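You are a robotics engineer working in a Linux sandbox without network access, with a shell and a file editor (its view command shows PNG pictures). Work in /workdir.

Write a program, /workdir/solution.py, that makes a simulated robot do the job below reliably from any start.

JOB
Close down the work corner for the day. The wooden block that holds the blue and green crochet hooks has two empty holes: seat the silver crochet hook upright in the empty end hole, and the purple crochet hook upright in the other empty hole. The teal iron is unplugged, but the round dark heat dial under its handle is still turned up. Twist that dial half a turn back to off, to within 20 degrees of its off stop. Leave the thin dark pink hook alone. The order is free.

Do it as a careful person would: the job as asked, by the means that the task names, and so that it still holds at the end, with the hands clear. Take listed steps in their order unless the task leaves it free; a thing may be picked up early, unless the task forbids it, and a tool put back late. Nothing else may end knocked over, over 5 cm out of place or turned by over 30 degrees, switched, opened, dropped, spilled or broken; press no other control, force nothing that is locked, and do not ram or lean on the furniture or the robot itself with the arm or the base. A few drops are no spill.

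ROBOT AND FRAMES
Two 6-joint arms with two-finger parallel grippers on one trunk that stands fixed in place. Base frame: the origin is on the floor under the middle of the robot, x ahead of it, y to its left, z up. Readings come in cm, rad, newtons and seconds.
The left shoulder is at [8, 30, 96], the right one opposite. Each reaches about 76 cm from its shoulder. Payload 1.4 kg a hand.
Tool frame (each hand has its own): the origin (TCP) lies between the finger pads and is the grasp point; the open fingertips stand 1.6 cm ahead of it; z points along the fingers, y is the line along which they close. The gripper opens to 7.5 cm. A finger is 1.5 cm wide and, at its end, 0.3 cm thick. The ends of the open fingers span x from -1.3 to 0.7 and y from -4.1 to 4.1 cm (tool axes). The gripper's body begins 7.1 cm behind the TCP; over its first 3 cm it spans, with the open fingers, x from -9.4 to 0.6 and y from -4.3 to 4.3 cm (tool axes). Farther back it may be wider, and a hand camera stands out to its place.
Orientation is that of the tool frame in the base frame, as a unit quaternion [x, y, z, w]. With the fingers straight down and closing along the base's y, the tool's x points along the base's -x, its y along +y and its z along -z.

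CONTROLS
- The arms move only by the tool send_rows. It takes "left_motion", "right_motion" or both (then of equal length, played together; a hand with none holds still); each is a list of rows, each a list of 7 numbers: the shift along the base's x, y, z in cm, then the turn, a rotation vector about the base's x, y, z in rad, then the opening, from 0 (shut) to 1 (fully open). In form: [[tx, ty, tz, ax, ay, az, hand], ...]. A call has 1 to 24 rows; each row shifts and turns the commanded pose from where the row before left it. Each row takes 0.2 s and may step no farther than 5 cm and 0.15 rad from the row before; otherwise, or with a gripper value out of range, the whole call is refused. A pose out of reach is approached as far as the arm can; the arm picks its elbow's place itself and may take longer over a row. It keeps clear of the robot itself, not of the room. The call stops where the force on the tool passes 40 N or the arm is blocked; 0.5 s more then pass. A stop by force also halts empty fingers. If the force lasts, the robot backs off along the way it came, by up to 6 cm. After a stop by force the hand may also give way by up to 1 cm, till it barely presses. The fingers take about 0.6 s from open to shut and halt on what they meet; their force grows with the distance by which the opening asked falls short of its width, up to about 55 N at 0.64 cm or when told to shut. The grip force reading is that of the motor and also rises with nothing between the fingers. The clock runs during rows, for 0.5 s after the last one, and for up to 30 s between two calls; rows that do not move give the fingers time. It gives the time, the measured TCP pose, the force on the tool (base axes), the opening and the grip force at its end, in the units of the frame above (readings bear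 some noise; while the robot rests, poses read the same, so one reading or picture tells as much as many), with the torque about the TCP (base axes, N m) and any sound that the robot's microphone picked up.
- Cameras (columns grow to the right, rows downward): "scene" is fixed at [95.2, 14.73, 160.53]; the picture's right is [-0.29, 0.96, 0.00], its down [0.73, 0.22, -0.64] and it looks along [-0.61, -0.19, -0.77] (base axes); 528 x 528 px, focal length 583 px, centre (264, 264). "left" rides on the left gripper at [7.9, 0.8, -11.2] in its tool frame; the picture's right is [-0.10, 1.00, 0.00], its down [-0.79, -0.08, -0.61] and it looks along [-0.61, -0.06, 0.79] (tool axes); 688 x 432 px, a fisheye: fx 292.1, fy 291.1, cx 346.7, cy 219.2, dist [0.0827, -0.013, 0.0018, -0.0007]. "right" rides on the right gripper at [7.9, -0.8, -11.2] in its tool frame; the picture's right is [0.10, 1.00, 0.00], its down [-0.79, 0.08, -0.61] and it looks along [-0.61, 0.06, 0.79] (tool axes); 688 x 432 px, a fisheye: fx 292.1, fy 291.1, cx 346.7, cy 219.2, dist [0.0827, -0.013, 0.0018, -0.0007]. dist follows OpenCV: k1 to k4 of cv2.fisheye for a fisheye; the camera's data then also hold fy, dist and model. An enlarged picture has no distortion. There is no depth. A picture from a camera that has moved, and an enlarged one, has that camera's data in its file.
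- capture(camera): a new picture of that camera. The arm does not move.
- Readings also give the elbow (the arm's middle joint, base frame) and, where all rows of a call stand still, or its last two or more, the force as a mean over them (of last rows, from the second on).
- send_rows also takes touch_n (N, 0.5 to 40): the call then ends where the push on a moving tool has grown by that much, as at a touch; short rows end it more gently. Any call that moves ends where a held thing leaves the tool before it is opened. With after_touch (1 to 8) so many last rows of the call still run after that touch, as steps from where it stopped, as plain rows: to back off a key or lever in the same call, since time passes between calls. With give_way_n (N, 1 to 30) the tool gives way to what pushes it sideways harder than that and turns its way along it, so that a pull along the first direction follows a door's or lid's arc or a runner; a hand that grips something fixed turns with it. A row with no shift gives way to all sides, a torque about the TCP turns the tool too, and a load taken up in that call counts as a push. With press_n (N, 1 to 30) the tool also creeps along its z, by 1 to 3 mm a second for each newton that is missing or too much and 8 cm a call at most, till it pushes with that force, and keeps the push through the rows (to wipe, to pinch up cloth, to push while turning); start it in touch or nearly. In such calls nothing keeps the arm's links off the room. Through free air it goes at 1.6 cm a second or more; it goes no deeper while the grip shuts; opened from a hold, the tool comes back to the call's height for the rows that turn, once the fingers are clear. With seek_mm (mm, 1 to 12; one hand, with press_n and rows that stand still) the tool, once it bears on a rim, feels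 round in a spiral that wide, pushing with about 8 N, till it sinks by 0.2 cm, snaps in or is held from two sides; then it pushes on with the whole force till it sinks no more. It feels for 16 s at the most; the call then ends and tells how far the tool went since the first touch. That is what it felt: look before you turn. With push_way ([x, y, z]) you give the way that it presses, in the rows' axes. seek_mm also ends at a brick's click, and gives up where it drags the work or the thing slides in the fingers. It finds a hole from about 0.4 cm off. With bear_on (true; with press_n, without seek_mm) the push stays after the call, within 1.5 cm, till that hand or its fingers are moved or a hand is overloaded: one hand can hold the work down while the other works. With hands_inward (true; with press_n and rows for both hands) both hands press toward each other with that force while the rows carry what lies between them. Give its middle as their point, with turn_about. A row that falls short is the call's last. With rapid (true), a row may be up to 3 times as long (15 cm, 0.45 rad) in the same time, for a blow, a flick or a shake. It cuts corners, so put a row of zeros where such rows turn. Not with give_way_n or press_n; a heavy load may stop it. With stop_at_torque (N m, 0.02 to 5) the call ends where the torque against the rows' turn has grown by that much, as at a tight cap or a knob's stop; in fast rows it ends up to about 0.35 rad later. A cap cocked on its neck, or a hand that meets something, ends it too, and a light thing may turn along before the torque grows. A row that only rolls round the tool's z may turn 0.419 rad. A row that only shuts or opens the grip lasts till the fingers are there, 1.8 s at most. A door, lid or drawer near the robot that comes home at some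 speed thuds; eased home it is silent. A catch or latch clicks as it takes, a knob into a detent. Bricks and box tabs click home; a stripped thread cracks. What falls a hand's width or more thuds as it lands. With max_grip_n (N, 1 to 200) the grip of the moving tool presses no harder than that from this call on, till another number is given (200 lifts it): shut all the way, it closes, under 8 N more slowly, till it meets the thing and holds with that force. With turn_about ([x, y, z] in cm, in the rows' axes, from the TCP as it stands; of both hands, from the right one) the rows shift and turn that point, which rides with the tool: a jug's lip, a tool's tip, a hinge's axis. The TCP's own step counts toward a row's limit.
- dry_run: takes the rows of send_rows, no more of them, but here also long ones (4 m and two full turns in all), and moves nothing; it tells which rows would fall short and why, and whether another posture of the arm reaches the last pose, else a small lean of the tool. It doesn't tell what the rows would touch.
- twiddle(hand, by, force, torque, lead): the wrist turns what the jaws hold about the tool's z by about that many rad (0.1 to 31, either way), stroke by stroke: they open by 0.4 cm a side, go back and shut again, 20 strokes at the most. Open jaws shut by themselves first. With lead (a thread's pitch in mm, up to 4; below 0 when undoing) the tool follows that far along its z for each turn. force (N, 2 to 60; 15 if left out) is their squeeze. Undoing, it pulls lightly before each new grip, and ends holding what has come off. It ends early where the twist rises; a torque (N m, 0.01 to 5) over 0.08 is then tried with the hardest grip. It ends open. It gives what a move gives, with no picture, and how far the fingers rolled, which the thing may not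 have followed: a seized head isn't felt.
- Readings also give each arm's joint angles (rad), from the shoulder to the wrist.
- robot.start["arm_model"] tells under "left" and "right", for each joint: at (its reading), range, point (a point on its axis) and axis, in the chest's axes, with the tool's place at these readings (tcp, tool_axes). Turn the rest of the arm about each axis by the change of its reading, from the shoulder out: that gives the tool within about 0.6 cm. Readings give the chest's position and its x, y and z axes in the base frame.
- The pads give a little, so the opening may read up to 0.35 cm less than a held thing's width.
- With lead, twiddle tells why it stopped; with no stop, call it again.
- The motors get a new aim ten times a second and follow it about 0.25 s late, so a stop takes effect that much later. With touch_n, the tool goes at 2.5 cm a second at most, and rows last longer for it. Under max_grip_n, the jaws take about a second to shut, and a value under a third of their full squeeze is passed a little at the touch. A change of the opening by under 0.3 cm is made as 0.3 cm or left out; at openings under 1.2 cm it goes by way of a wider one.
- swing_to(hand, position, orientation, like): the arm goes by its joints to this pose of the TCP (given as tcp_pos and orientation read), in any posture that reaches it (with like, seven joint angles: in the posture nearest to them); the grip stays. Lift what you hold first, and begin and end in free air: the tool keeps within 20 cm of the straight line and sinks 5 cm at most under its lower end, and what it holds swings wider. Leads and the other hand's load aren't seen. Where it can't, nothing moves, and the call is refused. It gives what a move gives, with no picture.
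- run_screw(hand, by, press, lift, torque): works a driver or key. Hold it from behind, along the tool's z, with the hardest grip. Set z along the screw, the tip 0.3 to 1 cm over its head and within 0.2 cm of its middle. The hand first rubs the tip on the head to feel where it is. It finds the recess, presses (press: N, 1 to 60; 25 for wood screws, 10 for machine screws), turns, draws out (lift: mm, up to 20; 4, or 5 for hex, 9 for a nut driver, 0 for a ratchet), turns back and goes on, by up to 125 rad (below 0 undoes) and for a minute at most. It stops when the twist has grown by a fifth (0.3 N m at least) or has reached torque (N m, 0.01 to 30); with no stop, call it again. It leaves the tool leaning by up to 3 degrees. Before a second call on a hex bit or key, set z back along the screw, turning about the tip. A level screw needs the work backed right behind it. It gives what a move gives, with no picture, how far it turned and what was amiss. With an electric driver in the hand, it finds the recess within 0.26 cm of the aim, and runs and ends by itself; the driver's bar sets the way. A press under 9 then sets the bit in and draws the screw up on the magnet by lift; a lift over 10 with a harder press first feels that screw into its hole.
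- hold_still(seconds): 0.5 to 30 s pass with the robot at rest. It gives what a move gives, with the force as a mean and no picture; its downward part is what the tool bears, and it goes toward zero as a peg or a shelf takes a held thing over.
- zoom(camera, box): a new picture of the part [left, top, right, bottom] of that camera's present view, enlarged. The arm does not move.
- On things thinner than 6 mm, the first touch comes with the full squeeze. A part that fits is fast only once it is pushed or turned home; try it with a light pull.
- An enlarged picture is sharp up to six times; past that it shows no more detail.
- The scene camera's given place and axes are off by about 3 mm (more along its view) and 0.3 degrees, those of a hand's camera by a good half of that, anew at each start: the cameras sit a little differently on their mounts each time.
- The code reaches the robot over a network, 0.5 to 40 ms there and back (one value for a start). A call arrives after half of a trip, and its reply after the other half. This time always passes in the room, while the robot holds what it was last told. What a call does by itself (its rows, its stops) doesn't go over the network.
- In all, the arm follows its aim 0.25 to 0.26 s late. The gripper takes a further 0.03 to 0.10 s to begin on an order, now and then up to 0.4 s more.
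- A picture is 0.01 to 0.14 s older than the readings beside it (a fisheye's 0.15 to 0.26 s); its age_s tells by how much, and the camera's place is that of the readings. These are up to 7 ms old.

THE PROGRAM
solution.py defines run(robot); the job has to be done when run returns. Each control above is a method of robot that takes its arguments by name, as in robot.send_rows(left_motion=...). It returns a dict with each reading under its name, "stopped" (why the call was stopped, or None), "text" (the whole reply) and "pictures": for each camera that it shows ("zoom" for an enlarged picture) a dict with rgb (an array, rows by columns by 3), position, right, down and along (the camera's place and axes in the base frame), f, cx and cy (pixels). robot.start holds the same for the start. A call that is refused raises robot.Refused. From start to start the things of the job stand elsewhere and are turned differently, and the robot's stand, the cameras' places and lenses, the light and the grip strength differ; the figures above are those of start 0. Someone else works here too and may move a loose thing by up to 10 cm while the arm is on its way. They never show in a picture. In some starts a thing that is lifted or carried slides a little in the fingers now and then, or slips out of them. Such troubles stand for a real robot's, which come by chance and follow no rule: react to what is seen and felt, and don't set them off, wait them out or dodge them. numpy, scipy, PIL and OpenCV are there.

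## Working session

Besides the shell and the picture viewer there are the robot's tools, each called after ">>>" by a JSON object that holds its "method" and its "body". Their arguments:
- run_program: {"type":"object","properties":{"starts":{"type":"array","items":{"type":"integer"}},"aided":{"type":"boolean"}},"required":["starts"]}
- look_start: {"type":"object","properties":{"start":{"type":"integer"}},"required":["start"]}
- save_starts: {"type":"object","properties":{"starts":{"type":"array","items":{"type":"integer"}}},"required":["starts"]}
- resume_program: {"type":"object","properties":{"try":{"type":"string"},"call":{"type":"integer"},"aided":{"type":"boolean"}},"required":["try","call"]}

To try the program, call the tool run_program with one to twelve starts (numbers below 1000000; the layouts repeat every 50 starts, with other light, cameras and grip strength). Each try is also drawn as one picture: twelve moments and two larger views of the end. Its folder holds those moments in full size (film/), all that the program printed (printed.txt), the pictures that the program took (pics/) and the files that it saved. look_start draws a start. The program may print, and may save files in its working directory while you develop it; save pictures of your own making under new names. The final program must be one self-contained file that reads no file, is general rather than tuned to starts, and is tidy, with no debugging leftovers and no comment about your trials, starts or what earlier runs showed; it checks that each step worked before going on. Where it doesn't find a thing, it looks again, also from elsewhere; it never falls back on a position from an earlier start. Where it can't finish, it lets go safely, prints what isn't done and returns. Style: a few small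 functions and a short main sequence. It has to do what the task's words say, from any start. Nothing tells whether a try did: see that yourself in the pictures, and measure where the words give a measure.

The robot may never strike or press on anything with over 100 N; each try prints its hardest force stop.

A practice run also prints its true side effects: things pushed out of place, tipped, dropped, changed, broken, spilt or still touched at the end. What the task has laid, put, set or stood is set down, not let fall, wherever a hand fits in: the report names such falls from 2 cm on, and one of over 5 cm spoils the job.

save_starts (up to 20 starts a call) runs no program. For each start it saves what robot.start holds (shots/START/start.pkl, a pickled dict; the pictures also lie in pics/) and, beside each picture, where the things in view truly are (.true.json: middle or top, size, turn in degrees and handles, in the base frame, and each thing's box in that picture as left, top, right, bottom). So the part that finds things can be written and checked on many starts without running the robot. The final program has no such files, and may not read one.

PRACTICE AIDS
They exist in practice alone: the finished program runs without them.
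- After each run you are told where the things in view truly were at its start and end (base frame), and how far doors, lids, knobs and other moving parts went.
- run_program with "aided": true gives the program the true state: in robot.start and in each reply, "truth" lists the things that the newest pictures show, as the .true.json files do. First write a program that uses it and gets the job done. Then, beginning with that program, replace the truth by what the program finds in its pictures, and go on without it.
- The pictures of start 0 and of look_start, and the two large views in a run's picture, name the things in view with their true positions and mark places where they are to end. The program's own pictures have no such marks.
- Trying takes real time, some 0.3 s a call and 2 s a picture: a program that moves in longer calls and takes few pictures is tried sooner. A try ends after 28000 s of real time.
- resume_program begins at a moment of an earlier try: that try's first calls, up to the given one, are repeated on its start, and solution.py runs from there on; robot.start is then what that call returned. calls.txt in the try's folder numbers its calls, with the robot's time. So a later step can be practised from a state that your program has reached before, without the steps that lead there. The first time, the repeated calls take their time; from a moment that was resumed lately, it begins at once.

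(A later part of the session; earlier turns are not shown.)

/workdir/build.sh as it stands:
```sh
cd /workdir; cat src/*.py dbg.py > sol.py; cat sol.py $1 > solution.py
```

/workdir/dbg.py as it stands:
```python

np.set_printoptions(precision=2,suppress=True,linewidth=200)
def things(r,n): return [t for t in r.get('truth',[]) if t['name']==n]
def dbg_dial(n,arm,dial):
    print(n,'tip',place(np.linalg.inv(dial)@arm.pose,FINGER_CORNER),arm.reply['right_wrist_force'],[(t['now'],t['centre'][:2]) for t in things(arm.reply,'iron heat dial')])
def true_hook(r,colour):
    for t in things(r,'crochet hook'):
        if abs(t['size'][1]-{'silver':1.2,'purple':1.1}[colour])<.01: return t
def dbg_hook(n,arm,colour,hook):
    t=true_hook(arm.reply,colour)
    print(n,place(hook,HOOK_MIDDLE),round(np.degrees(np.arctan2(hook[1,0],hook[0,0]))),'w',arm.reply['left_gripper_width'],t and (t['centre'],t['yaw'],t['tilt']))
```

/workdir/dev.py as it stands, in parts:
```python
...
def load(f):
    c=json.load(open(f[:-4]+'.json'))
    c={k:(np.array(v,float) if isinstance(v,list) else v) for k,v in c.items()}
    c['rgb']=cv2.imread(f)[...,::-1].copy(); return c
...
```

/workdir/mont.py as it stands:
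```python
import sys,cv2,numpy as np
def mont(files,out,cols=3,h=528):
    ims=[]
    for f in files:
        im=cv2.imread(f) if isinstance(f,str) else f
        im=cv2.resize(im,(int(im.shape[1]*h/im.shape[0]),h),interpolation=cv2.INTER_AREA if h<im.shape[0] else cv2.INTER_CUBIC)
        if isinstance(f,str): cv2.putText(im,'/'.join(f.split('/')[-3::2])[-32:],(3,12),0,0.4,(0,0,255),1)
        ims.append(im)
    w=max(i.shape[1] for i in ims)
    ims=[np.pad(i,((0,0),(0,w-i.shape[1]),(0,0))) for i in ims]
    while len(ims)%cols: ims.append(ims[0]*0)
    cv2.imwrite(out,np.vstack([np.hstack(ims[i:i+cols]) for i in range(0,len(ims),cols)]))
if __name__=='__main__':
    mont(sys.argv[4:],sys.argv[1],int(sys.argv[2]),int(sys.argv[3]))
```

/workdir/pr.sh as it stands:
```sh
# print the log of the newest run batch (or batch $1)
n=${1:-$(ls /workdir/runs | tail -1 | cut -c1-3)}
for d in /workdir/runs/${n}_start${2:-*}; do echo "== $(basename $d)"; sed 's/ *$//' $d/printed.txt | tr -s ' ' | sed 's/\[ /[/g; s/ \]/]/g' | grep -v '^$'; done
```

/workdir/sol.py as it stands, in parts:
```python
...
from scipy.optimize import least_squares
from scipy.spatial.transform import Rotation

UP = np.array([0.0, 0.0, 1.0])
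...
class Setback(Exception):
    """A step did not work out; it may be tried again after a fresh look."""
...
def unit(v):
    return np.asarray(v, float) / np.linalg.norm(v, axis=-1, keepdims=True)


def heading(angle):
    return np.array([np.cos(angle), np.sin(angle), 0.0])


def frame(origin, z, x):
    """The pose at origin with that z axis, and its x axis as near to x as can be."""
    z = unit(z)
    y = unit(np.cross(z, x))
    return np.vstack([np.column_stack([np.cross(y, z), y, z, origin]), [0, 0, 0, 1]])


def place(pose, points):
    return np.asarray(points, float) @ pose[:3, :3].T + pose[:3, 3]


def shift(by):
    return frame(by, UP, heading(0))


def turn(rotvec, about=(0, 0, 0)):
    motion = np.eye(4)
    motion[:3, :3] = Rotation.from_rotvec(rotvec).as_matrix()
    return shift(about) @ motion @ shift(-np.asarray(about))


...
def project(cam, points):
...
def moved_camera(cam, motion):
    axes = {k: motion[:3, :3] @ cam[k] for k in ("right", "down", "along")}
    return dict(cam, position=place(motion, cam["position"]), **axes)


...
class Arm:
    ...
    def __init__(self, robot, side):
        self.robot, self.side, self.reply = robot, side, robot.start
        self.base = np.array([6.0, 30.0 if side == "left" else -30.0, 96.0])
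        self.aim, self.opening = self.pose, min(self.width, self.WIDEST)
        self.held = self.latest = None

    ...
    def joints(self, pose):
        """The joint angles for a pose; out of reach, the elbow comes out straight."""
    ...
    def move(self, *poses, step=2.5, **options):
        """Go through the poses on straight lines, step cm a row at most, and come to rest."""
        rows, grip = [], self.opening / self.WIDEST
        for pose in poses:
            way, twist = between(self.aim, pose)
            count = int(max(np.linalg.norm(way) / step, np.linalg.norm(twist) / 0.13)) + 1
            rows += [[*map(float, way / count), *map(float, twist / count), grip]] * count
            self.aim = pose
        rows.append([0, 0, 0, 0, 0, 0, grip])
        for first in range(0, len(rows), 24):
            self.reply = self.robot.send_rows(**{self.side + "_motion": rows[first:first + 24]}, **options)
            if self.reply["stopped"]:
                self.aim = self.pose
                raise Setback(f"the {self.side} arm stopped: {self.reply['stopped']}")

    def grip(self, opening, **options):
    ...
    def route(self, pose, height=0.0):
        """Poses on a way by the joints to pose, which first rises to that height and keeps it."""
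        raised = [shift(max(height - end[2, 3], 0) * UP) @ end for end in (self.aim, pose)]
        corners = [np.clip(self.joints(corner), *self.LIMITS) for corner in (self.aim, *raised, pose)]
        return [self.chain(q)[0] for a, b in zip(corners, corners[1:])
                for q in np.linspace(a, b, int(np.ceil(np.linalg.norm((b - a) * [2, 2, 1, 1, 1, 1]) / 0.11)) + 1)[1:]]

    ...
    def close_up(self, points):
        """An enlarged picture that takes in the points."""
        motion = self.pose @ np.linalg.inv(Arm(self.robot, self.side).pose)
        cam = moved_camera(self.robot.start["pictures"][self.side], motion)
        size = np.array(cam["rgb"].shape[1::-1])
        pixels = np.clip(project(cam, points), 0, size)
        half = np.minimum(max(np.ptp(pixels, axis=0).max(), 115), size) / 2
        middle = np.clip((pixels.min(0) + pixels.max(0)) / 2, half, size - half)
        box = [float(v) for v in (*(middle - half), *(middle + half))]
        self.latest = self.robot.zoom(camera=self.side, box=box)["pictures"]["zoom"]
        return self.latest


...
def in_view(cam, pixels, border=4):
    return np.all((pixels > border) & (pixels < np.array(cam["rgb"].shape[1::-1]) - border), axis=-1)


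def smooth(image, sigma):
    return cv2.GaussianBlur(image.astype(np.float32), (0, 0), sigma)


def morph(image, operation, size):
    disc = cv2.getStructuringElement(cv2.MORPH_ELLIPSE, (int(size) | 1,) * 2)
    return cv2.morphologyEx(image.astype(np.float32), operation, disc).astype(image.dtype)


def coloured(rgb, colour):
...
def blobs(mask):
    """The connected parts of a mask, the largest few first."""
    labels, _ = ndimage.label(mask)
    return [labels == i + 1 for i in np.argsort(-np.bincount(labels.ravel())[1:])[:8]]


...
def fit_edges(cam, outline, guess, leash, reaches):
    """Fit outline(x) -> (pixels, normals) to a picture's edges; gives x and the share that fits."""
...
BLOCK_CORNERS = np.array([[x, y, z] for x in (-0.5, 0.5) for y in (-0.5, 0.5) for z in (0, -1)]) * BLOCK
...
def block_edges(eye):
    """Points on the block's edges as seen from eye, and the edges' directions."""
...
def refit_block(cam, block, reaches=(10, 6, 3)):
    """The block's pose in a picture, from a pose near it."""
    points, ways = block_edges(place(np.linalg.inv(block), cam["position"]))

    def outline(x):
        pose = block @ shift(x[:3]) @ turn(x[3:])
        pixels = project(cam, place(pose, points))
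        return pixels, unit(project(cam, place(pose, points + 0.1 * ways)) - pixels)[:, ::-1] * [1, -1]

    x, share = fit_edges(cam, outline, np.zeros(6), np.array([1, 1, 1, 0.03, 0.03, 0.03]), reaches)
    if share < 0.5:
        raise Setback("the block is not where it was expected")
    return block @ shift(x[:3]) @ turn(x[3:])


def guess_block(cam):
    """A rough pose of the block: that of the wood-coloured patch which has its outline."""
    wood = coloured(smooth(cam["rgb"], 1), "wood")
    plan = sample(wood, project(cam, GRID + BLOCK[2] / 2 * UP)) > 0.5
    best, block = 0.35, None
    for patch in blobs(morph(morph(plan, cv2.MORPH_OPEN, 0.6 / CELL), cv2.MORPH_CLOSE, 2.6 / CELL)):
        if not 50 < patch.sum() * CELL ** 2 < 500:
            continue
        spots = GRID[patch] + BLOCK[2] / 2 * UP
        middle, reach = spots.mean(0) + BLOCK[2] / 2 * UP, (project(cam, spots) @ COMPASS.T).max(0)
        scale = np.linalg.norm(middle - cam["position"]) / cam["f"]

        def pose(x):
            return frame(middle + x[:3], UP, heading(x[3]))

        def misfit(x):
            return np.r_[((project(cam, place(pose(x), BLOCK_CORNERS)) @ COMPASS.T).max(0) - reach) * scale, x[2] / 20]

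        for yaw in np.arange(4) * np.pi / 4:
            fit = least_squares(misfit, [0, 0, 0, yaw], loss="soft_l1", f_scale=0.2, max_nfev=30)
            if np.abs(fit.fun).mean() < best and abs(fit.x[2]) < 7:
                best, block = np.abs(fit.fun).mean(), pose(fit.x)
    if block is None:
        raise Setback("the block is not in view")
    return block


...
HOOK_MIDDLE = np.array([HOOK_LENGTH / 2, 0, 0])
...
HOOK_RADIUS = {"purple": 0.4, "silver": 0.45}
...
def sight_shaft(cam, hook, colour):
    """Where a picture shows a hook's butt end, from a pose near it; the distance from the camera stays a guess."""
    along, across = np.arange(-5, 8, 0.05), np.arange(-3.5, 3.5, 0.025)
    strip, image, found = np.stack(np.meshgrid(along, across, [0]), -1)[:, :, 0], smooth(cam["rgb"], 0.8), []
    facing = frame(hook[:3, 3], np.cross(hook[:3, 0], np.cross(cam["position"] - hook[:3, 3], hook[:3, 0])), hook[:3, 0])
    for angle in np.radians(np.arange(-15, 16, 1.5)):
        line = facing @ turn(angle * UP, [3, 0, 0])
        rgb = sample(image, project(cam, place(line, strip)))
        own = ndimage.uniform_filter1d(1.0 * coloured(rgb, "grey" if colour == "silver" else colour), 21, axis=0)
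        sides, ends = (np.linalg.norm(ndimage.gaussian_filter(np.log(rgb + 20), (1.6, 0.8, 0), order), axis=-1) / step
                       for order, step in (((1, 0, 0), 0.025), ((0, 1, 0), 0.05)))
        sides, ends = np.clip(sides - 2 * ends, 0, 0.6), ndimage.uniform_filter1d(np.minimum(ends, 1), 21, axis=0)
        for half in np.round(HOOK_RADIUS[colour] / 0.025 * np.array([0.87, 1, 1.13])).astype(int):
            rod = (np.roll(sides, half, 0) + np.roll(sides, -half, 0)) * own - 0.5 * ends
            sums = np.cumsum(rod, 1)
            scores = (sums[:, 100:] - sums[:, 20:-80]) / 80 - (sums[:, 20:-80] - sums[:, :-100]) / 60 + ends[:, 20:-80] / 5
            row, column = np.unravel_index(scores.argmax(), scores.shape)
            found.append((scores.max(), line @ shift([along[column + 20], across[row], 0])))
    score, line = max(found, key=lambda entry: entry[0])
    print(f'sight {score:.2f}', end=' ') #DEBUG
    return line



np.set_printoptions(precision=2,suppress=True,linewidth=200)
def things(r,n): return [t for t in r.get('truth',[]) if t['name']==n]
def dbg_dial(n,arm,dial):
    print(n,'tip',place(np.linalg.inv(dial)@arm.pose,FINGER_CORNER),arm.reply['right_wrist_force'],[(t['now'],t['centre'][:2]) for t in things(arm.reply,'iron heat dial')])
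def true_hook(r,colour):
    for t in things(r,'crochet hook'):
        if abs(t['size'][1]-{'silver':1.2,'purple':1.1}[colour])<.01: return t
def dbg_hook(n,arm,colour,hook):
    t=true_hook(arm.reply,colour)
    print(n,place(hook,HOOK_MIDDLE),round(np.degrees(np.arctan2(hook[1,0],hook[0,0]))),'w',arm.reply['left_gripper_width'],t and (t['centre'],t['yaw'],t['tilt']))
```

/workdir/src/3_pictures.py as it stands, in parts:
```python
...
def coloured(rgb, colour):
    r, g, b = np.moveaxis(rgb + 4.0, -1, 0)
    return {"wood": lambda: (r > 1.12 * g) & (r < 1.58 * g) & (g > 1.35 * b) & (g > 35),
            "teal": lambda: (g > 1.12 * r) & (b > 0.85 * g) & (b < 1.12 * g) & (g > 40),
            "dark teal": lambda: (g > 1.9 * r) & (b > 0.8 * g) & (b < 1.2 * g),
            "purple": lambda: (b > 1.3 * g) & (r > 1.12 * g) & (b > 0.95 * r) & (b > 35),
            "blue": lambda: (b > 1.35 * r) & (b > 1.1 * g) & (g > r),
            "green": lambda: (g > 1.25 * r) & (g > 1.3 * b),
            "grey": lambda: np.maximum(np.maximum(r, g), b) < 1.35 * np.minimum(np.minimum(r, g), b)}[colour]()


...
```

```bash
cd /workdir && python3 - <<'EOF'
import re
p='src/2_arm.py'; s=open(p).read()
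s=s.replace('''            if self.reply["stopped"]:
                self.aim = self.pose
                raise Setback(f"the {self.side} arm stopped: {self.reply['stopped']}")
''','''            if self.reply["stopped"] or "short by" in self.reply["text"]:
                print([l for l in self.reply['text'].split('\\n') if not l.startswith(('left_','right_','chest'))]) #DEBUG
                self.aim = self.pose
                raise Setback(f"the {self.side} arm stopped: {self.reply['stopped'] or 'out of reach'}")
''')
s=s.replace('''        raised = [shift(max(height - end[2, 3], 0) * UP) @ end for end in (self.aim, pose)]
        corners = [np.clip(self.joints(corner), *self.LIMITS) for corner in (self.aim, *raised, pose)]
''','''        up, down = ([shift(rise * UP) @ end for rise in np.arange(0, max(height - end[2, 3], 0) + 1, 2.5)]
                    for end in (self.aim, pose))
        corners = [np.clip(self.joints(corner), *self.LIMITS) for corner in up + down[::-1]]
''')
s=s.replace('''        half = np.minimum(max(np.ptp(pixels, axis=0).max(), 115), size) / 2
''','''        half = np.clip(np.ptp(pixels, axis=0).max(), 115, size.min()) / 2
''')
s=s.replace("self.held = self.latest = None","self.held = self.latest = self.block = None")
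open(p,'w').write(s)
p='src/5_block.py'; s=open(p).read()
s=s.replace('''def guess_block(cam):''','''def track_block(cam, block):
    """The block's pose in a close-up that may show only a part of it, from a pose some degrees off."""
    wood = morph(coloured(smooth(cam["rgb"], 1.5), "wood"), cv2.MORPH_OPEN, 11)
    for patch in blobs(morph(wood, cv2.MORPH_CLOSE, 35))[:1]:
        outside = ndimage.distance_transform_edt(~patch) - ndimage.distance_transform_edt(patch)
        rim = BLOCK_CORNERS[ConvexHull(project(cam, place(block, BLOCK_CORNERS))).vertices]
        points = np.linspace(rim, np.roll(rim, 1, 0), 20).reshape(-1, 3)

        def pose(x):
            return shift(x[:3]) @ turn(x[3:] / 20, cam["position"]) @ block

        def misfit(x):
            pixels = project(cam, place(pose(x), points))
            inside = np.clip(np.minimum(pixels, np.array(patch.shape[::-1]) - pixels).min(1) / 20, 0, 1)
            return np.r_[ndimage.map_coordinates(outside, pixels.T[::-1], order=1, mode="nearest") * shown, 3 * x]

        x = np.zeros(6)
        for scale in (50, 20, 8, 3):
            shown = in_view(cam, project(cam, place(pose(x), points)))
            x = least_squares(misfit, x, loss="cauchy", f_scale=scale, max_nfev=15).x
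        return refit_block(cam, pose(x), (8, 5, 3))
    raise Setback("the block is not in view")


def guess_block(cam):''').replace('''            inside = np.clip(np.minimum(pixels, np.array(patch.shape[::-1]) - pixels).min(1) / 20, 0, 1)
''','').replace('''    if share < 0.5:
        raise Setback("the block''','''    print(f'block {share:.2f}', end=' ') #DEBUG
    if share < 0.5:
        raise Setback("the block''')
open(p,'w').write(s)
p='src/1_geometry.py'; s=open(p).read()
s=s.replace("from scipy.spatial.transform","from scipy.spatial import ConvexHull\nfrom scipy.spatial.transform")
open(p,'w').write(s)
p='src/9_seat.py'; s=open(p).read()
s=s.replace('''    print(f'sight {score:.2f}', end=' ') #DEBUG
    return line
''','''    print(f'sight {score:.2f}', end=' ') #DEBUG
    if score < 0.6:
        raise Setback(f"the {colour} hook's shaft is not where it was expected")
    return refit_shaft(cam, line, HOOK_RADIUS[colour])


def refit_shaft(cam, line, radius):
    def pose(x):
        return line @ shift([0, x[0], 0]) @ turn(x[1] * UP, [3, 0, 0])

    def outline(x):
        sides = np.array([[a, side * (radius + x[2] + x[3] * (a - 3)), 0] for a in np.arange(0.4, 4.7, 0.15) for side in (-1, 1)])
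        pixels = project(cam, place(pose(x), sides))
        return pixels, unit(project(cam, place(pose(x), sides + [0.1, 0, 0])) - pixels)[:, ::-1] * [1, -1]

    x, share = fit_edges(cam, outline, np.zeros(4), np.array([0.2, 0.05, 0.05, 0.005]), (4, 2.5))
    print(f'({share:.2f} {x[2]:.2f} {x[3]:.3f})', end=' ') #DEBUG
    return pose(x)


def triangulate(front, side, hook, colour, with_butt):
    """A hook's pose from two views of its shaft. Close to the wood, which it mirrors, its butt cannot be made out."""
    lines = [sight_shaft(cam, hook, colour) for cam in (front, side)]
    rays = [unit(line[:3, 3] - cam["position"]) for line, cam in zip(lines, (front, side))]
    normals = [unit(np.cross(ray, line[:3, 0])) for ray, line in zip(rays, lines)]
    axis = unit(np.cross(*normals) * np.linalg.det([*normals, hook[:3, 0]]))
    planes = [*zip(normals, lines), (np.cross(rays[1], normals[1]), lines[1]) if with_butt else (axis, hook)]
    butt = np.linalg.solve([normal for normal, _ in planes], [normal @ pose[:3, 3] for normal, pose in planes])
    DBG[:] = lines #DEBUG
    return frame(butt, np.cross(axis, hook[:3, 1]), axis)
''')
open(p,'w').write(s)
EOF
echo "DBG=[]" >> dbg.py
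sh build.sh; cat > t9.py <<'EOF'
from sol import *
import pickle,glob,time,sys
from mont import mont
ims=[]
for f in sorted(glob.glob('runs/018_*/data.pkl')):
    for d in pickle.load(open(f,'rb')):
        hook=d['pose']@d['held']; print(f[13:16],d['colour'],end=' ')
        try:
            t0=time.time()
            B=[track_block(d[k],d['block']) for k in ('own','side')]; t1=time.time()-t0
            cams=[d['own'],moved_camera(d['side'],B[0]@np.linalg.inv(B[1]))]
            h=triangulate(*cams,hook,d['colour'],True)
        except Setback as e: print(e); continue
        tb=things(d,'hook stand')[0]; TB=frame([*tb['centre'][:2],79.5],UP,heading(np.radians(tb['yaw']))); th=true_hook(d,d['colour'])
        H=TB@np.linalg.inv(B[0])@h
        print('err',place(H,HOOK_MIDDLE)-th['centre'],'axis',H[:2,0],'held',np.linalg.inv(hook)[:3]@h[:,3],(np.linalg.inv(hook)@h)[1:3,0],round(t1,1))
        for cam,line in zip(cams,DBG):
            im=cam['rgb'][...,::-1].copy(); r=HOOK_RADIUS[d['colour']]
            p=project(cam,place(line,[[4,r,0],[0,r,0],[0,-r,0],[4,-r,0]])); cv2.polylines(im,[np.round(p*16).astype(np.int32)],False,(0,0,255),1,cv2.LINE_AA,4)
            for q in project(cam,place(B[0],block_edges(place(np.linalg.inv(B[0]),cam['position']))[0])): cv2.circle(im,tuple(np.round(q).astype(int).tolist()),2,(0,255,0),-1)
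            ims.append(im)
mont(ims[::6]+ims[1::6]+ims[4::6],'my/a.png',5,320)
EOF
python3 t9.py
```

```text
t16 purple block 0.95 block 0.98 sight 1.43 (1.00 -0.02 -0.000) sight 1.32 (0.95 0.02 0.020) err [-0.04  0.03  0.18] axis [0.01 0.  ] held [ 0.23  0.05 -0.15] [ 0.   -0.01] 0.6
t16 purple block 0.93 block 0.97 sight 1.40 (1.00 -0.03 -0.001) sight 1.40 (0.88 -0.02 -0.010) err [ 0.09 -0.02  0.18] axis [ 0.01 -0.01] held [ 0.34  0.07 -0.28] [ 0.   -0.01] 0.5
t16 purple block 0.89 block 0.95 sight 1.33 (1.00 -0.03 0.000) sight 1.27 (1.00 -0.01 -0.004) err [ 0.03 -0.02  0.15] axis [-0. -0.] held [ 0.3   0.05 -0.23] [ 0. -0.] 0.6
t16 silver block 0.94 block 0.39 the block is not where it was expected
t16 silver block 0.99 block 0.37 the block is not where it was expected
t16 silver block 0.98 block 0.45 the block is not where it was expected
t24 purple block 0.43 the block is not where it was expected
t24 purple block 0.96 block 0.96 sight 1.41 (1.00 -0.03 -0.001) sight 1.36 (1.00 -0.01 -0.001) err [ 0.06 -0.06  0.21] axis [-0.02 -0.01] held [ 0.71 -0.21 -0.25] [ 0.   -0.04] 0.6
t24 purple block 0.88 block 0.96 sight 1.45 (0.98 -0.03 -0.000) sight 1.43 (1.00 -0.02 -0.000) err [-0.09 -0.12  0.13] axis [-0.05 -0.01] held [ 0.87 -0.13  0.05] [ 0.   -0.02] 0.6
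t24 silver block 0.97 block 0.26 the block is not where it was expected
t27 purple block 0.86 block 0.77 sight 1.35 (1.00 -0.01 0.001) sight 1.39 (1.00 -0.01 0.000) err [ 0.03 -0.05  0.49] axis [ 0.03 -0.09] held [-0.12  0.03 -0.13] [0.   0.03] 0.7
t27 purple block 0.95 block 0.76 sight 1.25 (1.00 -0.03 0.000) sight 1.10 (0.93 -0.01 -0.022) err [ 0.27 -0.26  2.  ] axis [ 0.03 -0.08] held [ 1.55  0.03 -0.2 ] [0.   0.04] 0.7
t27 purple block 0.96 block 0.49 the block is not where it was expected
t27 silver block 0.47 the block is not where it was expected
t27 silver block 0.93 block 0.33 the block is not where it was expected
t27 silver block 0.96 block 0.39 the block is not where it was expected
```

```bash
cd /workdir && cat > t10.py <<'EOF'
from sol import *
import sol,pickle,glob,time,sys
from mont import mont
ims=[]
orig=sol.refit_block
def spy(cam,b,r):
    im=cam['rgb'][...,::-1].copy()
    wood = morph(coloured(smooth(cam["rgb"], 1.5), "wood"), cv2.MORPH_OPEN, 11)
    patch=blobs(morph(wood, cv2.MORPH_CLOSE, 35))[0]
    cv2.drawContours(im,cv2.findContours(patch.astype(np.uint8),0,1)[0],-1,(255,0,0),2)
    for B,c in ((G,(0,0,255)),(b,(0,255,0))):
        for q in project(cam,place(B,block_edges(place(np.linalg.inv(B),cam['position']))[0])): cv2.circle(im,tuple(np.round(q).astype(int).tolist()),2,c,-1)
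    try: return orig(cam,b,r)
    except Setback: ims.append(im)
sol.refit_block=spy
for f in sorted(glob.glob('runs/018_*/data.pkl')):
    for d in pickle.load(open(f,'rb'))[::3]:
        G=d['block']
        for k in ('own','side'): track_block(d[k],G)
mont(ims,'my/a.png',3,400)
EOF
python3 t10.py
```

```text
block 0.95 block 0.98 block 0.94 block 0.39 block 0.43 block 0.96 block 0.97 block 0.26 block 0.86 block 0.77 block 0.47 block 0.33 
```

View /workdir/my/a.png

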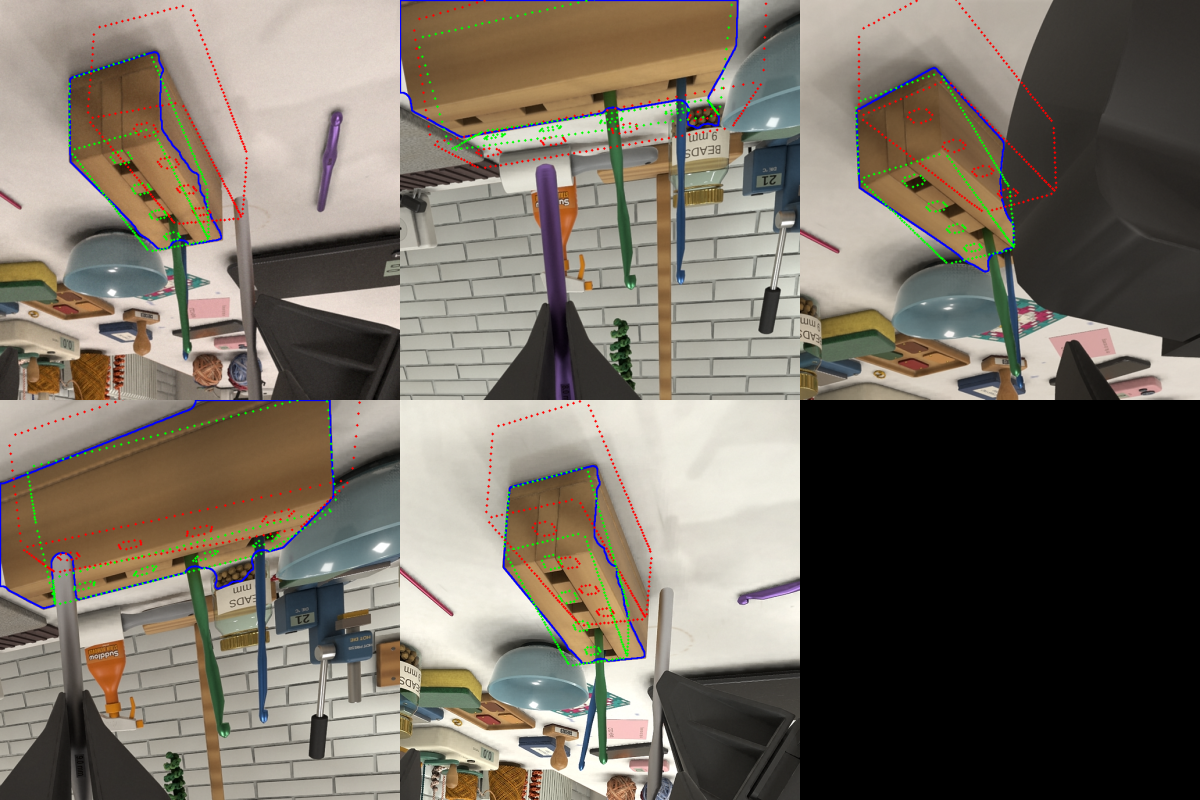

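```bash
cd /workdir && python3 - <<'EOF'
import pickle,numpy as np
np.set_printoptions(precision=2,suppress=True)
for s,pts in ((16,[(200,170),(212,205),(120,100),(130,190),(190,90),(170,70),(60,120)]),(27,[(625-400,560-400),(638-400,610-400),(550-400,520-400),(620-400,500-400)])):
    d=pickle.load(open(f'runs/018_start{s}/data.pkl','rb'))[3]['side']['rgb'].astype(float)
    for x,y in pts:
        x,y=int(x*1.72),int(y*1.72); c=d[y-2:y+3,x-2:x+3].mean((0,1))+4; print(s,c,c[0]/c[1],c[1]/c[2])
EOF
python3 - <<'EOF'
p='/workdir/src/5_block.py'; s=open(p).read()
a=s.index('def track_block'); b=s.index('def guess_block')
s=s[:a]+'''def track_block(cam, block):
    """The block's pose in a close-up that may show only a part of it, from a pose some degrees off."""
    def pose(x):
        return shift(x[:3]) @ turn(x[3:] / 20, cam["position"]) @ block

    def misfit(x):
        sides = ConvexHull(project(cam, place(pose(x), BLOCK_CORNERS))).equations
        return np.r_[(rim @ sides[:, :2].T + sides[:, 2]).max(1), 3 * x]

    for colour in ("pale wood", "wood"):
        wood = morph(coloured(smooth(cam["rgb"], 1.5), colour), cv2.MORPH_OPEN, 11)
        for patch in blobs(morph(wood, cv2.MORPH_CLOSE, 25))[:1]:
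            rim, x = np.argwhere(patch & ndimage.binary_dilation(~patch))[::5, ::-1], np.zeros(6)
            for scale in (50, 20, 8, 3):
                x = least_squares(misfit, x, loss="cauchy", f_scale=scale, max_nfev=15).x
            with suppress(Setback):
                return refit_block(cam, pose(x), (8, 5, 3))
    return refit_block(cam, block, (20, 12, 6, 3))


'''+s[b:]
s=s.replace("if share < 0.5:\n        raise Setback(\"the block","if share < 0.62:\n        raise Setback(\"the block")
open(p,'w').write(s)
p='/workdir/src/3_pictures.py'; s=open(p).read()
s=s.replace('''            "teal": lambda''','''            "pale wood": lambda: (r > 1.12 * g) & (r < 1.58 * g) & (g > 1.18 * b) & (r > 1.42 * b) & (g > 35),
            "teal": lambda''')
open(p,'w').write(s)
EOF
sh build.sh; python3 t9.py | sed 's/sight//g; s/block//g'
```

```text
16 [158.12 123.52  92.52] 1.280116580310881 1.3350626891482922
16 [141.6  108.84  82.12] 1.300992282249173 1.3253774963468095
16 [111.8   83.12  54.  ] 1.345043310875842 1.5392592592592593
16 [177.08 135.48  91.44] 1.3070563920873932 1.4816272965879265
16 [165.12 152.   142.84] 1.0863157894736843 1.0641276953234389
16 [140.88 129.48 121.88] 1.0880444856348468 1.06235641614703
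16 [163.88 154.2  144.  ] 1.062775616083009 1.0708333333333333
27 [154.44 127.8   96.92] 1.208450704225352 1.3186132893107718
27 [163.44 135.64 102.48] 1.2049542907696846 1.3235753317720529
27 [138.28 108.76  71.56] 1.2714233173961014 1.519843487982113
27 [174.44 169.68 157.8 ] 1.028052805280528 1.0752851711026616
t16 purple  0.93  0.98  1.43 (1.00 -0.02 -0.000)  1.32 (0.95 0.02 0.020) err [-0.04  0.03  0.18] axis [0.01 0.  ] held [ 0.23  0.05 -0.15] [ 0.   -0.01] 0.5
t16 purple  0.92  0.97  1.40 (1.00 -0.03 -0.001)  1.40 (0.88 -0.02 -0.009) err [ 0.09 -0.03  0.18] axis [ 0.   -0.01] held [ 0.34  0.07 -0.28] [ 0.   -0.01] 0.4
t16 purple  0.89  0.95  1.33 (1.00 -0.03 0.000)  1.27 (1.00 -0.00 -0.003) err [ 0.02 -0.01  0.15] axis [-0.  0.] held [ 0.3   0.05 -0.23] [ 0. -0.] 0.4
t16 silver  0.95  0.97  1.15 (0.97 -0.03 -0.000)  1.26 (1.00 0.00 0.008) err [-0.    0.14 -0.01] axis [-0.05  0.02] held [-0.5   0.04 -1.03] [0.01 0.04] 0.5
t16 silver  0.98  0.97  1.11 (1.00 -0.04 -0.004)  1.44 (1.00 0.01 -0.003) err [0.12 0.09 0.12] axis [-0.04  0.03] held [-0.43  0.02 -1.2 ] [0.01 0.04] 0.4
t16 silver  0.97  0.97  1.10 (0.98 -0.04 -0.000)  1.27 (0.98 0.02 0.002) err [0.07 0.12 0.16] axis [-0.04  0.04] held [-0.34 -0.05 -1.15] [0.03 0.04] 0.4
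t24 purple  0.93  0.96  1.43 (0.95 -0.02 -0.001)  1.30 (1.00 0.00 -0.013) err [-0.   -0.05  0.21] axis [-0.02 -0.  ] held [ 0.75 -0.11 -0.  ] [ 0.   -0.04] 0.4
t24 purple  0.96  0.96  1.41 (1.00 -0.03 -0.001)  1.36 (1.00 -0.01 -0.001) err [ 0.06 -0.06  0.2 ] axis [-0.02 -0.01] held [ 0.71 -0.21 -0.25] [ 0.   -0.04] 0.4
t24 purple  0.88  0.97  1.45 (0.98 -0.03 -0.000)  1.43 (1.00 -0.02 -0.000) err [-0.09 -0.11  0.13] axis [-0.05 -0.01] held [ 0.87 -0.13  0.05] [ 0.   -0.02] 0.4
t24 silver  0.97  0.72  1.38 (0.97 -0.03 -0.000)  0.13 the silver hook's shaft is not where it was expected
t27 purple  0.47  0.46  0.23 the  is not where it was expected
t27 purple  0.47  0.95  0.96  1.25 (1.00 -0.03 0.000)  1.06 (0.91 -0.02 -0.023) err [-0.02 -0.18  1.88] axis [-0.01 -0.07] held [ 1.41  0.04 -0.15] [0.   0.07] 0.9
t27 purple  0.28  0.96  0.95  1.20 (1.00 -0.03 -0.000)  0.86 (0.95 0.02 -0.005) err [-0.01 -0.06  1.44] axis [-0.03 -0.06] held [ 1.01  0.02 -0.17] [0.   0.08] 0.7
t27 silver  0.88  0.97  1.17 (1.00 -0.00 -0.000)  1.33 (1.00 -0.01 0.000) err [-0.06 -0.03 -0.08] axis [-0.   -0.08] held [-0.45  0.01 -0.22] [0.   0.06] 0.4
t27 silver  0.93  0.96  1.14 (0.91 -0.03 0.000)  1.15 (0.97 0.02 0.001) err [ 0.1  -0.01  0.56] axis [ 0.01 -0.07] held [ 0.29 -0.03 -0.24] [0.01 0.07] 0.4
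t27 silver  0.96  0.97  1.03 (0.81 -0.02 0.001)  1.05 (0.93 0.02 0.002) err [ 0.11 -0.07  1.54] axis [ 0.01 -0.05] held [ 1.25 -0.04 -0.23] [0.01 0.06] 0.4
```

```bash
cd /workdir && cat > t10.py <<'EOF'
from sol import *
import sol,pickle,glob,time,sys
from mont import mont
ims=[]
orig=sol.refit_block
def spy(cam,b,r):
    im=cam['rgb'][...,::-1].copy()
    for col,c in (('wood',(255,0,0)),('pale wood',(255,255,0))):
        wood = morph(coloured(smooth(cam["rgb"], 1.5), col), cv2.MORPH_OPEN, 11)
        patch=blobs(morph(wood, cv2.MORPH_CLOSE, 25))[0]
        cv2.drawContours(im,cv2.findContours(patch.astype(np.uint8),1,1)[0],-1,c,2)
    for B,c in ((G,(0,0,255)),(b,(0,255,0))):
        for q in project(cam,place(B,block_edges(place(np.linalg.inv(B),cam['position']))[0])): cv2.circle(im,tuple(np.round(q).astype(int).tolist()),2,c,-1)
    try: return orig(cam,b,r)
    except Setback: ims.append(im); raise
sol.refit_block=spy
if __name__=='__main__':
  for f in sorted(glob.glob('runs/018_*27/data.pkl')):
    for d in pickle.load(open(f,'rb'))[:2]:
        G=d['block']
        with suppress(Setback): track_block(d['own'],G)
  mont([ims[0],ims[1],ims[3]],'my/a.png',3,400)
EOF
python3 t10.py
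```

```text
block 0.47 block 0.46 block 0.23 block 0.47 block 0.95 
```

View /workdir/my/a.png

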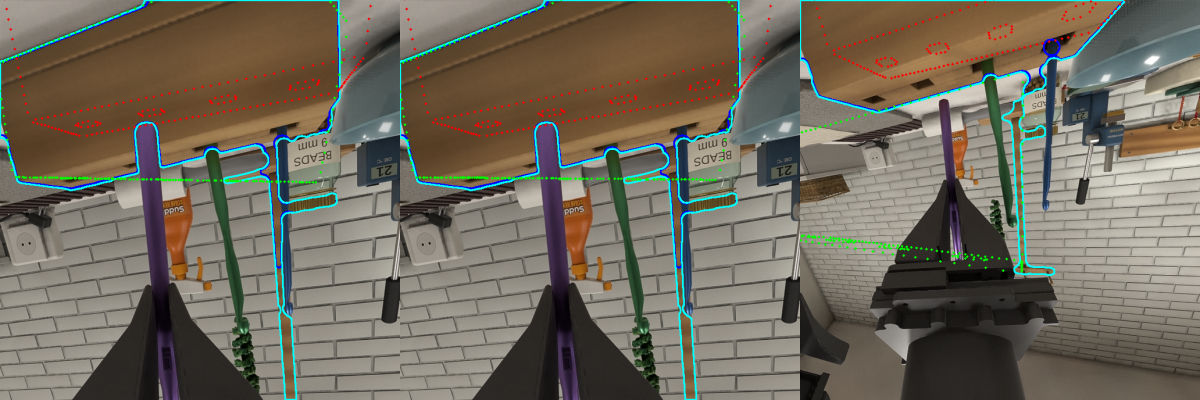

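```bash
cd /workdir && python3 - <<'EOF'
p='/workdir/src/5_block.py'; s=open(p).read()
a=s.index('    for colour in ("pale wood"'); b=s.index('def guess_block')
s=s[:a]+'''    wood = morph(morph(coloured(smooth(cam["rgb"], 1.5), "pale wood"), cv2.MORPH_OPEN, 7), cv2.MORPH_CLOSE, 25)
    for patch in blobs(morph(wood, cv2.MORPH_OPEN, 61))[:2]:
        rim, x = np.argwhere(patch & ndimage.binary_dilation(~wood, iterations=2))[::9, ::-1], np.zeros(6)
        for scale in (30, 10, 3):
            x = least_squares(misfit, x, loss="cauchy", f_scale=scale, max_nfev=15).x
        with suppress(Setback):
            return refit_block(cam, pose(x), (8, 5, 3))
    return refit_block(cam, block, (20, 12, 6, 3))


'''+s[b:]
open(p,'w').write(s)
EOF
sh build.sh; python3 t9.py | sed 's/sight//g; s/block//g; s/([^)]*)//g; s/held.*\]//'
```

```text
t16 purple  0.95  0.97  1.43   1.32  err [-0.04  0.04  0.18] axis [0.01 0.  ]  0.6
t16 purple  0.92  0.97  1.40   1.41  err [ 0.08 -0.03  0.18] axis [ 0.   -0.01]  0.6
t16 purple  0.89  0.94  1.33   1.26  err [ 0.02 -0.02  0.16] axis [-0.  0.]  0.7
t16 silver  0.95  0.97  1.15   1.26  err [-0.    0.14 -0.01] axis [-0.05  0.02]  0.7
t16 silver  0.98  0.97  1.11   1.44  err [0.12 0.08 0.12] axis [-0.04  0.03]  0.7
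t16 silver  0.98  0.96  1.10   1.27  err [0.07 0.13 0.16] axis [-0.04  0.04]  0.7
t24 purple  0.95  0.95  1.43   1.30  err [-0.   -0.05  0.22] axis [-0.02 -0.  ]  0.7
t24 purple  0.96  0.96  1.41   1.36  err [ 0.06 -0.06  0.2 ] axis [-0.02 -0.01]  0.7
t24 purple  0.88  0.96  1.45   1.43  err [-0.1  -0.12  0.13] axis [-0.05 -0.01]  0.7
t24 silver  0.97  0.35  0.32  0.29 the  is not where it was expected
t27 purple  0.87  0.97  1.35   1.37  err [-0.08  0.02  0.05] axis [-0.01 -0.08]  0.7
t27 purple  0.95  0.95  1.25   1.06  err [-0.02 -0.17  1.88] axis [-0.01 -0.07]  0.7
t27 purple  0.96  0.95  1.20   0.86  err [-0.01 -0.04  1.13] axis [-0.03 -0.06]  0.7
t27 silver  0.88  0.96  1.17   1.33  err [-0.06 -0.03 -0.08] axis [-0.   -0.08]  0.7
t27 silver  0.92  0.96  1.14   1.14  err [ 0.11 -0.01  0.56] axis [ 0.01 -0.07]  0.7
t27 silver  0.97  0.97  1.03   1.05  err [ 0.11 -0.08  1.54] axis [ 0.01 -0.05]  0.7
```

```bash
cd /workdir && sh pr.sh 018 | grep -v '^watch\|^hover' | cut -c1-170 | head -70
```

```text
== 018_start16
purple [0.73] fit 0.40 awk inf
move 0.0 [0. 0. -1.]
lay [44.4 26.6 74.43] -100 w 7.5 ([51.3, 36.3, 74.4], -151.0, 0)
above [51.6 36.8 74.4] -150 w 7.5 ([51.3, 36.3, 74.4], -151.0, 0)
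fit 0.48 seen [51.34 36.65 74.4] -150 w 7.5 ([51.3, 36.3, 74.4], -151.0, 0)
down [0.29 -0.34 0.42] [-0.3 -0.06 -1.81] [-9.6, -1.1, 7.0]
SETBACK the left arm stopped: stopped in row 1 (left hand): the force on the tool passed its limit at 40 N (the readings are from after the stop); the commanded pose is n
purple [0.71] fit 0.39 awk inf
move 0.0 [-0.2 0. -0.98]
lay [44.4 29. 74.43] -96 w 7.5 ([56.3, 39.8, 74.4], -150.0, 0)
above [56.66 40.35 74.4] -150 w 7.5 ([56.3, 39.8, 74.4], -150.0, 0)
fit 0.44 seen [56.42 39.87 74.4] -150 w 7.5 ([56.3, 39.8, 74.4], -150.0, 0)
down [-0.02 -0.06 -0.07] [-0.37 -0.01 -1.64] [-6.0, -0.6, 5.0]
lifted [56.01 39.94 77.02] -150 w 0.65 ([55.7, 40.0, 77.0], -150.0, 6)
down [0.1 -0.01 -0.19] [-0.31 0.12 -1.37] [-1.2, -0.2, 5.0]
purple [0.76] fit 0.53 awk 0.0
above [45.04 29.07 74.4] -97 w 7.47 ([44.5, 28.7, 74.4], -97.0, 0)
fit 0.49 seen [44.72 28.96 74.4] -97 w 7.47 ([44.5, 28.7, 74.4], -97.0, 0)
down [0.03 -0.15 0.23] [-0.36 0.29 -1.34] [-3.4, -1.1, 7.8]
lifted [44.41 28.97 77.66] -97 w 0.68 ([44.3, 28.8, 77.3], -97.0, 1)
down [0.16 0.17 0.26] [-0.25 0.2 -1.09] [-3.1, 1.5, 7.6]
silver [0.33, 0.29, 0.64, 0.58] fit 0.62 awk 0.0
above [34.4 12.2 74.45] 86 w 7.44 ([33.8, 11.9, 74.4], 85.0, 0)
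fit 0.56 seen [33.9 12.23 74.45] 86 w 7.44 ([33.8, 11.9, 74.4], 85.0, 0)
down [-0.14 -0.05 -0.46] [-0.17 0.23 -1.16] [-3.9, 1.5, 7.6]
lifted [33.72 12.29 77.74] 86 w 0.81 ([33.7, 12.1, 78.1], 84.0, 4)
down [0.41 -0.73 0.08] [0. 0. -1.] [-2.3, 0.9, 6.6]
== 018_start24
purple [0.81] fit 0.56 awk inf
move 0.0 [-0.39 0. -0.92]
lay [46.8 21.8 74.43] 84 w 7.49 ([52.2, 27.7, 74.4], 126.0, 0)
above [52.56 28.92 74.4] 127 w 7.49 ([52.2, 27.7, 74.4], 126.0, 0)
fit 0.39 seen [51.85 27.32 74.4] 125 w 7.49 ([52.2, 27.7, 74.4], 126.0, 0)
down [-0.05 0.06 -0.21] [-0.35 -0.04 -1.6] [-4.1, 0.1, 7.3]
lifted [51.43 27.26 77.51] 125 w 0.65 ([51.5, 27.3, 77.7], 126.0, 5)
down [0.1 -0.1 0.] [-0.22 -0.09 -1.34] [-2.2, 0.7, 5.4]
purple [0.77] fit 0.60 awk 0.0
above [47.22 22.75 74.4] 83 w 7.49 ([47.1, 21.7, 74.4], 84.0, 0)
fit 0.52 seen [46.89 21.27 74.4] 85 w 7.49 ([47.1, 21.7, 74.4], 84.0, 0)
down [-0.01 -0.13 0.43] [0.08 -0.05 -1.17] [-3.2, 1.4, 6.4]
lifted [46.54 21.28 77.79] 85 w 0.65 ([46.4, 21.8, 77.4], 85.0, 2)
down [0.01 -0.26 0.43] [-0.22 -0. -1.47] [-2.1, 0.1, 7.2]
silver [0.55, 0.76, 0.62, 0.44] fit 0.62 awk 1.2950975621770981
move 0.0 [0. 0. -1.]
lay [39.6 9.8 74.43] -91 w 7.49 ([43.2, 4.8, 74.4], -63.0, 0)
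above [43.16 5.71 74.45] -63 w 7.49 ([43.2, 4.8, 74.4], -63.0, 0)
fit 0.60 seen [42.44 5.35 74.45] -63 w 7.49 ([43.2, 4.8, 74.4], -63.0, 0)
down [0. -0.19 0.07] [-0.34 -0.13 -1.71] [-1.2, 1.3, 6.3]
lifted [42.04 5.45 77.59] -63 w 0.76 ([42.1, 4.6, 77.5], -63.0, 2)
down [0.04 -0.08 -0.21] [-0.13 0.23 -1.45] [-2.0, 1.2, 6.8]
silver [0.6, 0.57, 0.57, 0.55] fit 0.67 awk 0.0
above [39.9 9.99 74.45] -91 w 7.49 ([39.8, 8.9, 74.4], -92.0, 0)
fit 0.63 seen [39.1 9.86 74.45] -91 w 7.49 ([39.8, 8.9, 74.4], -92.0, 0)
down [0.06 0.06 0.47] [-0.3 0.18 -1.55] [-3.3, 3.2, 8.3]
lifted [38.84 10.2 77.8] -91 w 0.0 ([38.7, 1.4, 74.4], -94.0, 0)
SETBACK the hook is not between the fingers
silver [0.59, 0.58, 0.56, 0.56] fit 0.70 awk 0.0
above [38.81 2.54 74.45] -93 w 7.49 ([38.7, 1.4, 74.4], -94.0, 0)
fit 0.66 seen [38. 2.43 74.45] -93 w 7.49 ([38.7, 1.4, 74.4], -94.0, 0)
down [0.07 0.05 0.19] [-0.28 0.23 -1.62] [-2.4, 0.1, 6.0]
lifted [37.83 2.59 77.53] -93 w 0.76 ([37.9, 1.4, 77.2], -94.0, 1)
TIGHT WAY [np.float64(2.6), np.float64(1.2), np.float64(0.9), np.float64(1.8), np.float64(1.8), np.float64(0.4)]
SETBACK the left arm stopped: stopped in row 18 (left hand): the force on the tool passed its limit at 40 N (the readings are from after the stop); the commanded pose is 
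silver [0.3, 0.24] fit 0.43 awk inf
move inf [0. 0. -1.]
lay [42. 9.8 74.43] -89 w 7.49 ([29.6, -0.1, 0.4], -98.0, 180)
TIGHT WAY [np.float64(5.2), np.float64(5.2), np.float64(5.2), np.float64(5.2), np.float64(5.2), np.float64(5.2)]
SETBACK the left arm stopped: stopped in row 7 (left hand): the arm was blocked (hand on something outside); the commanded pose is now the measured one
== 018_start27
```

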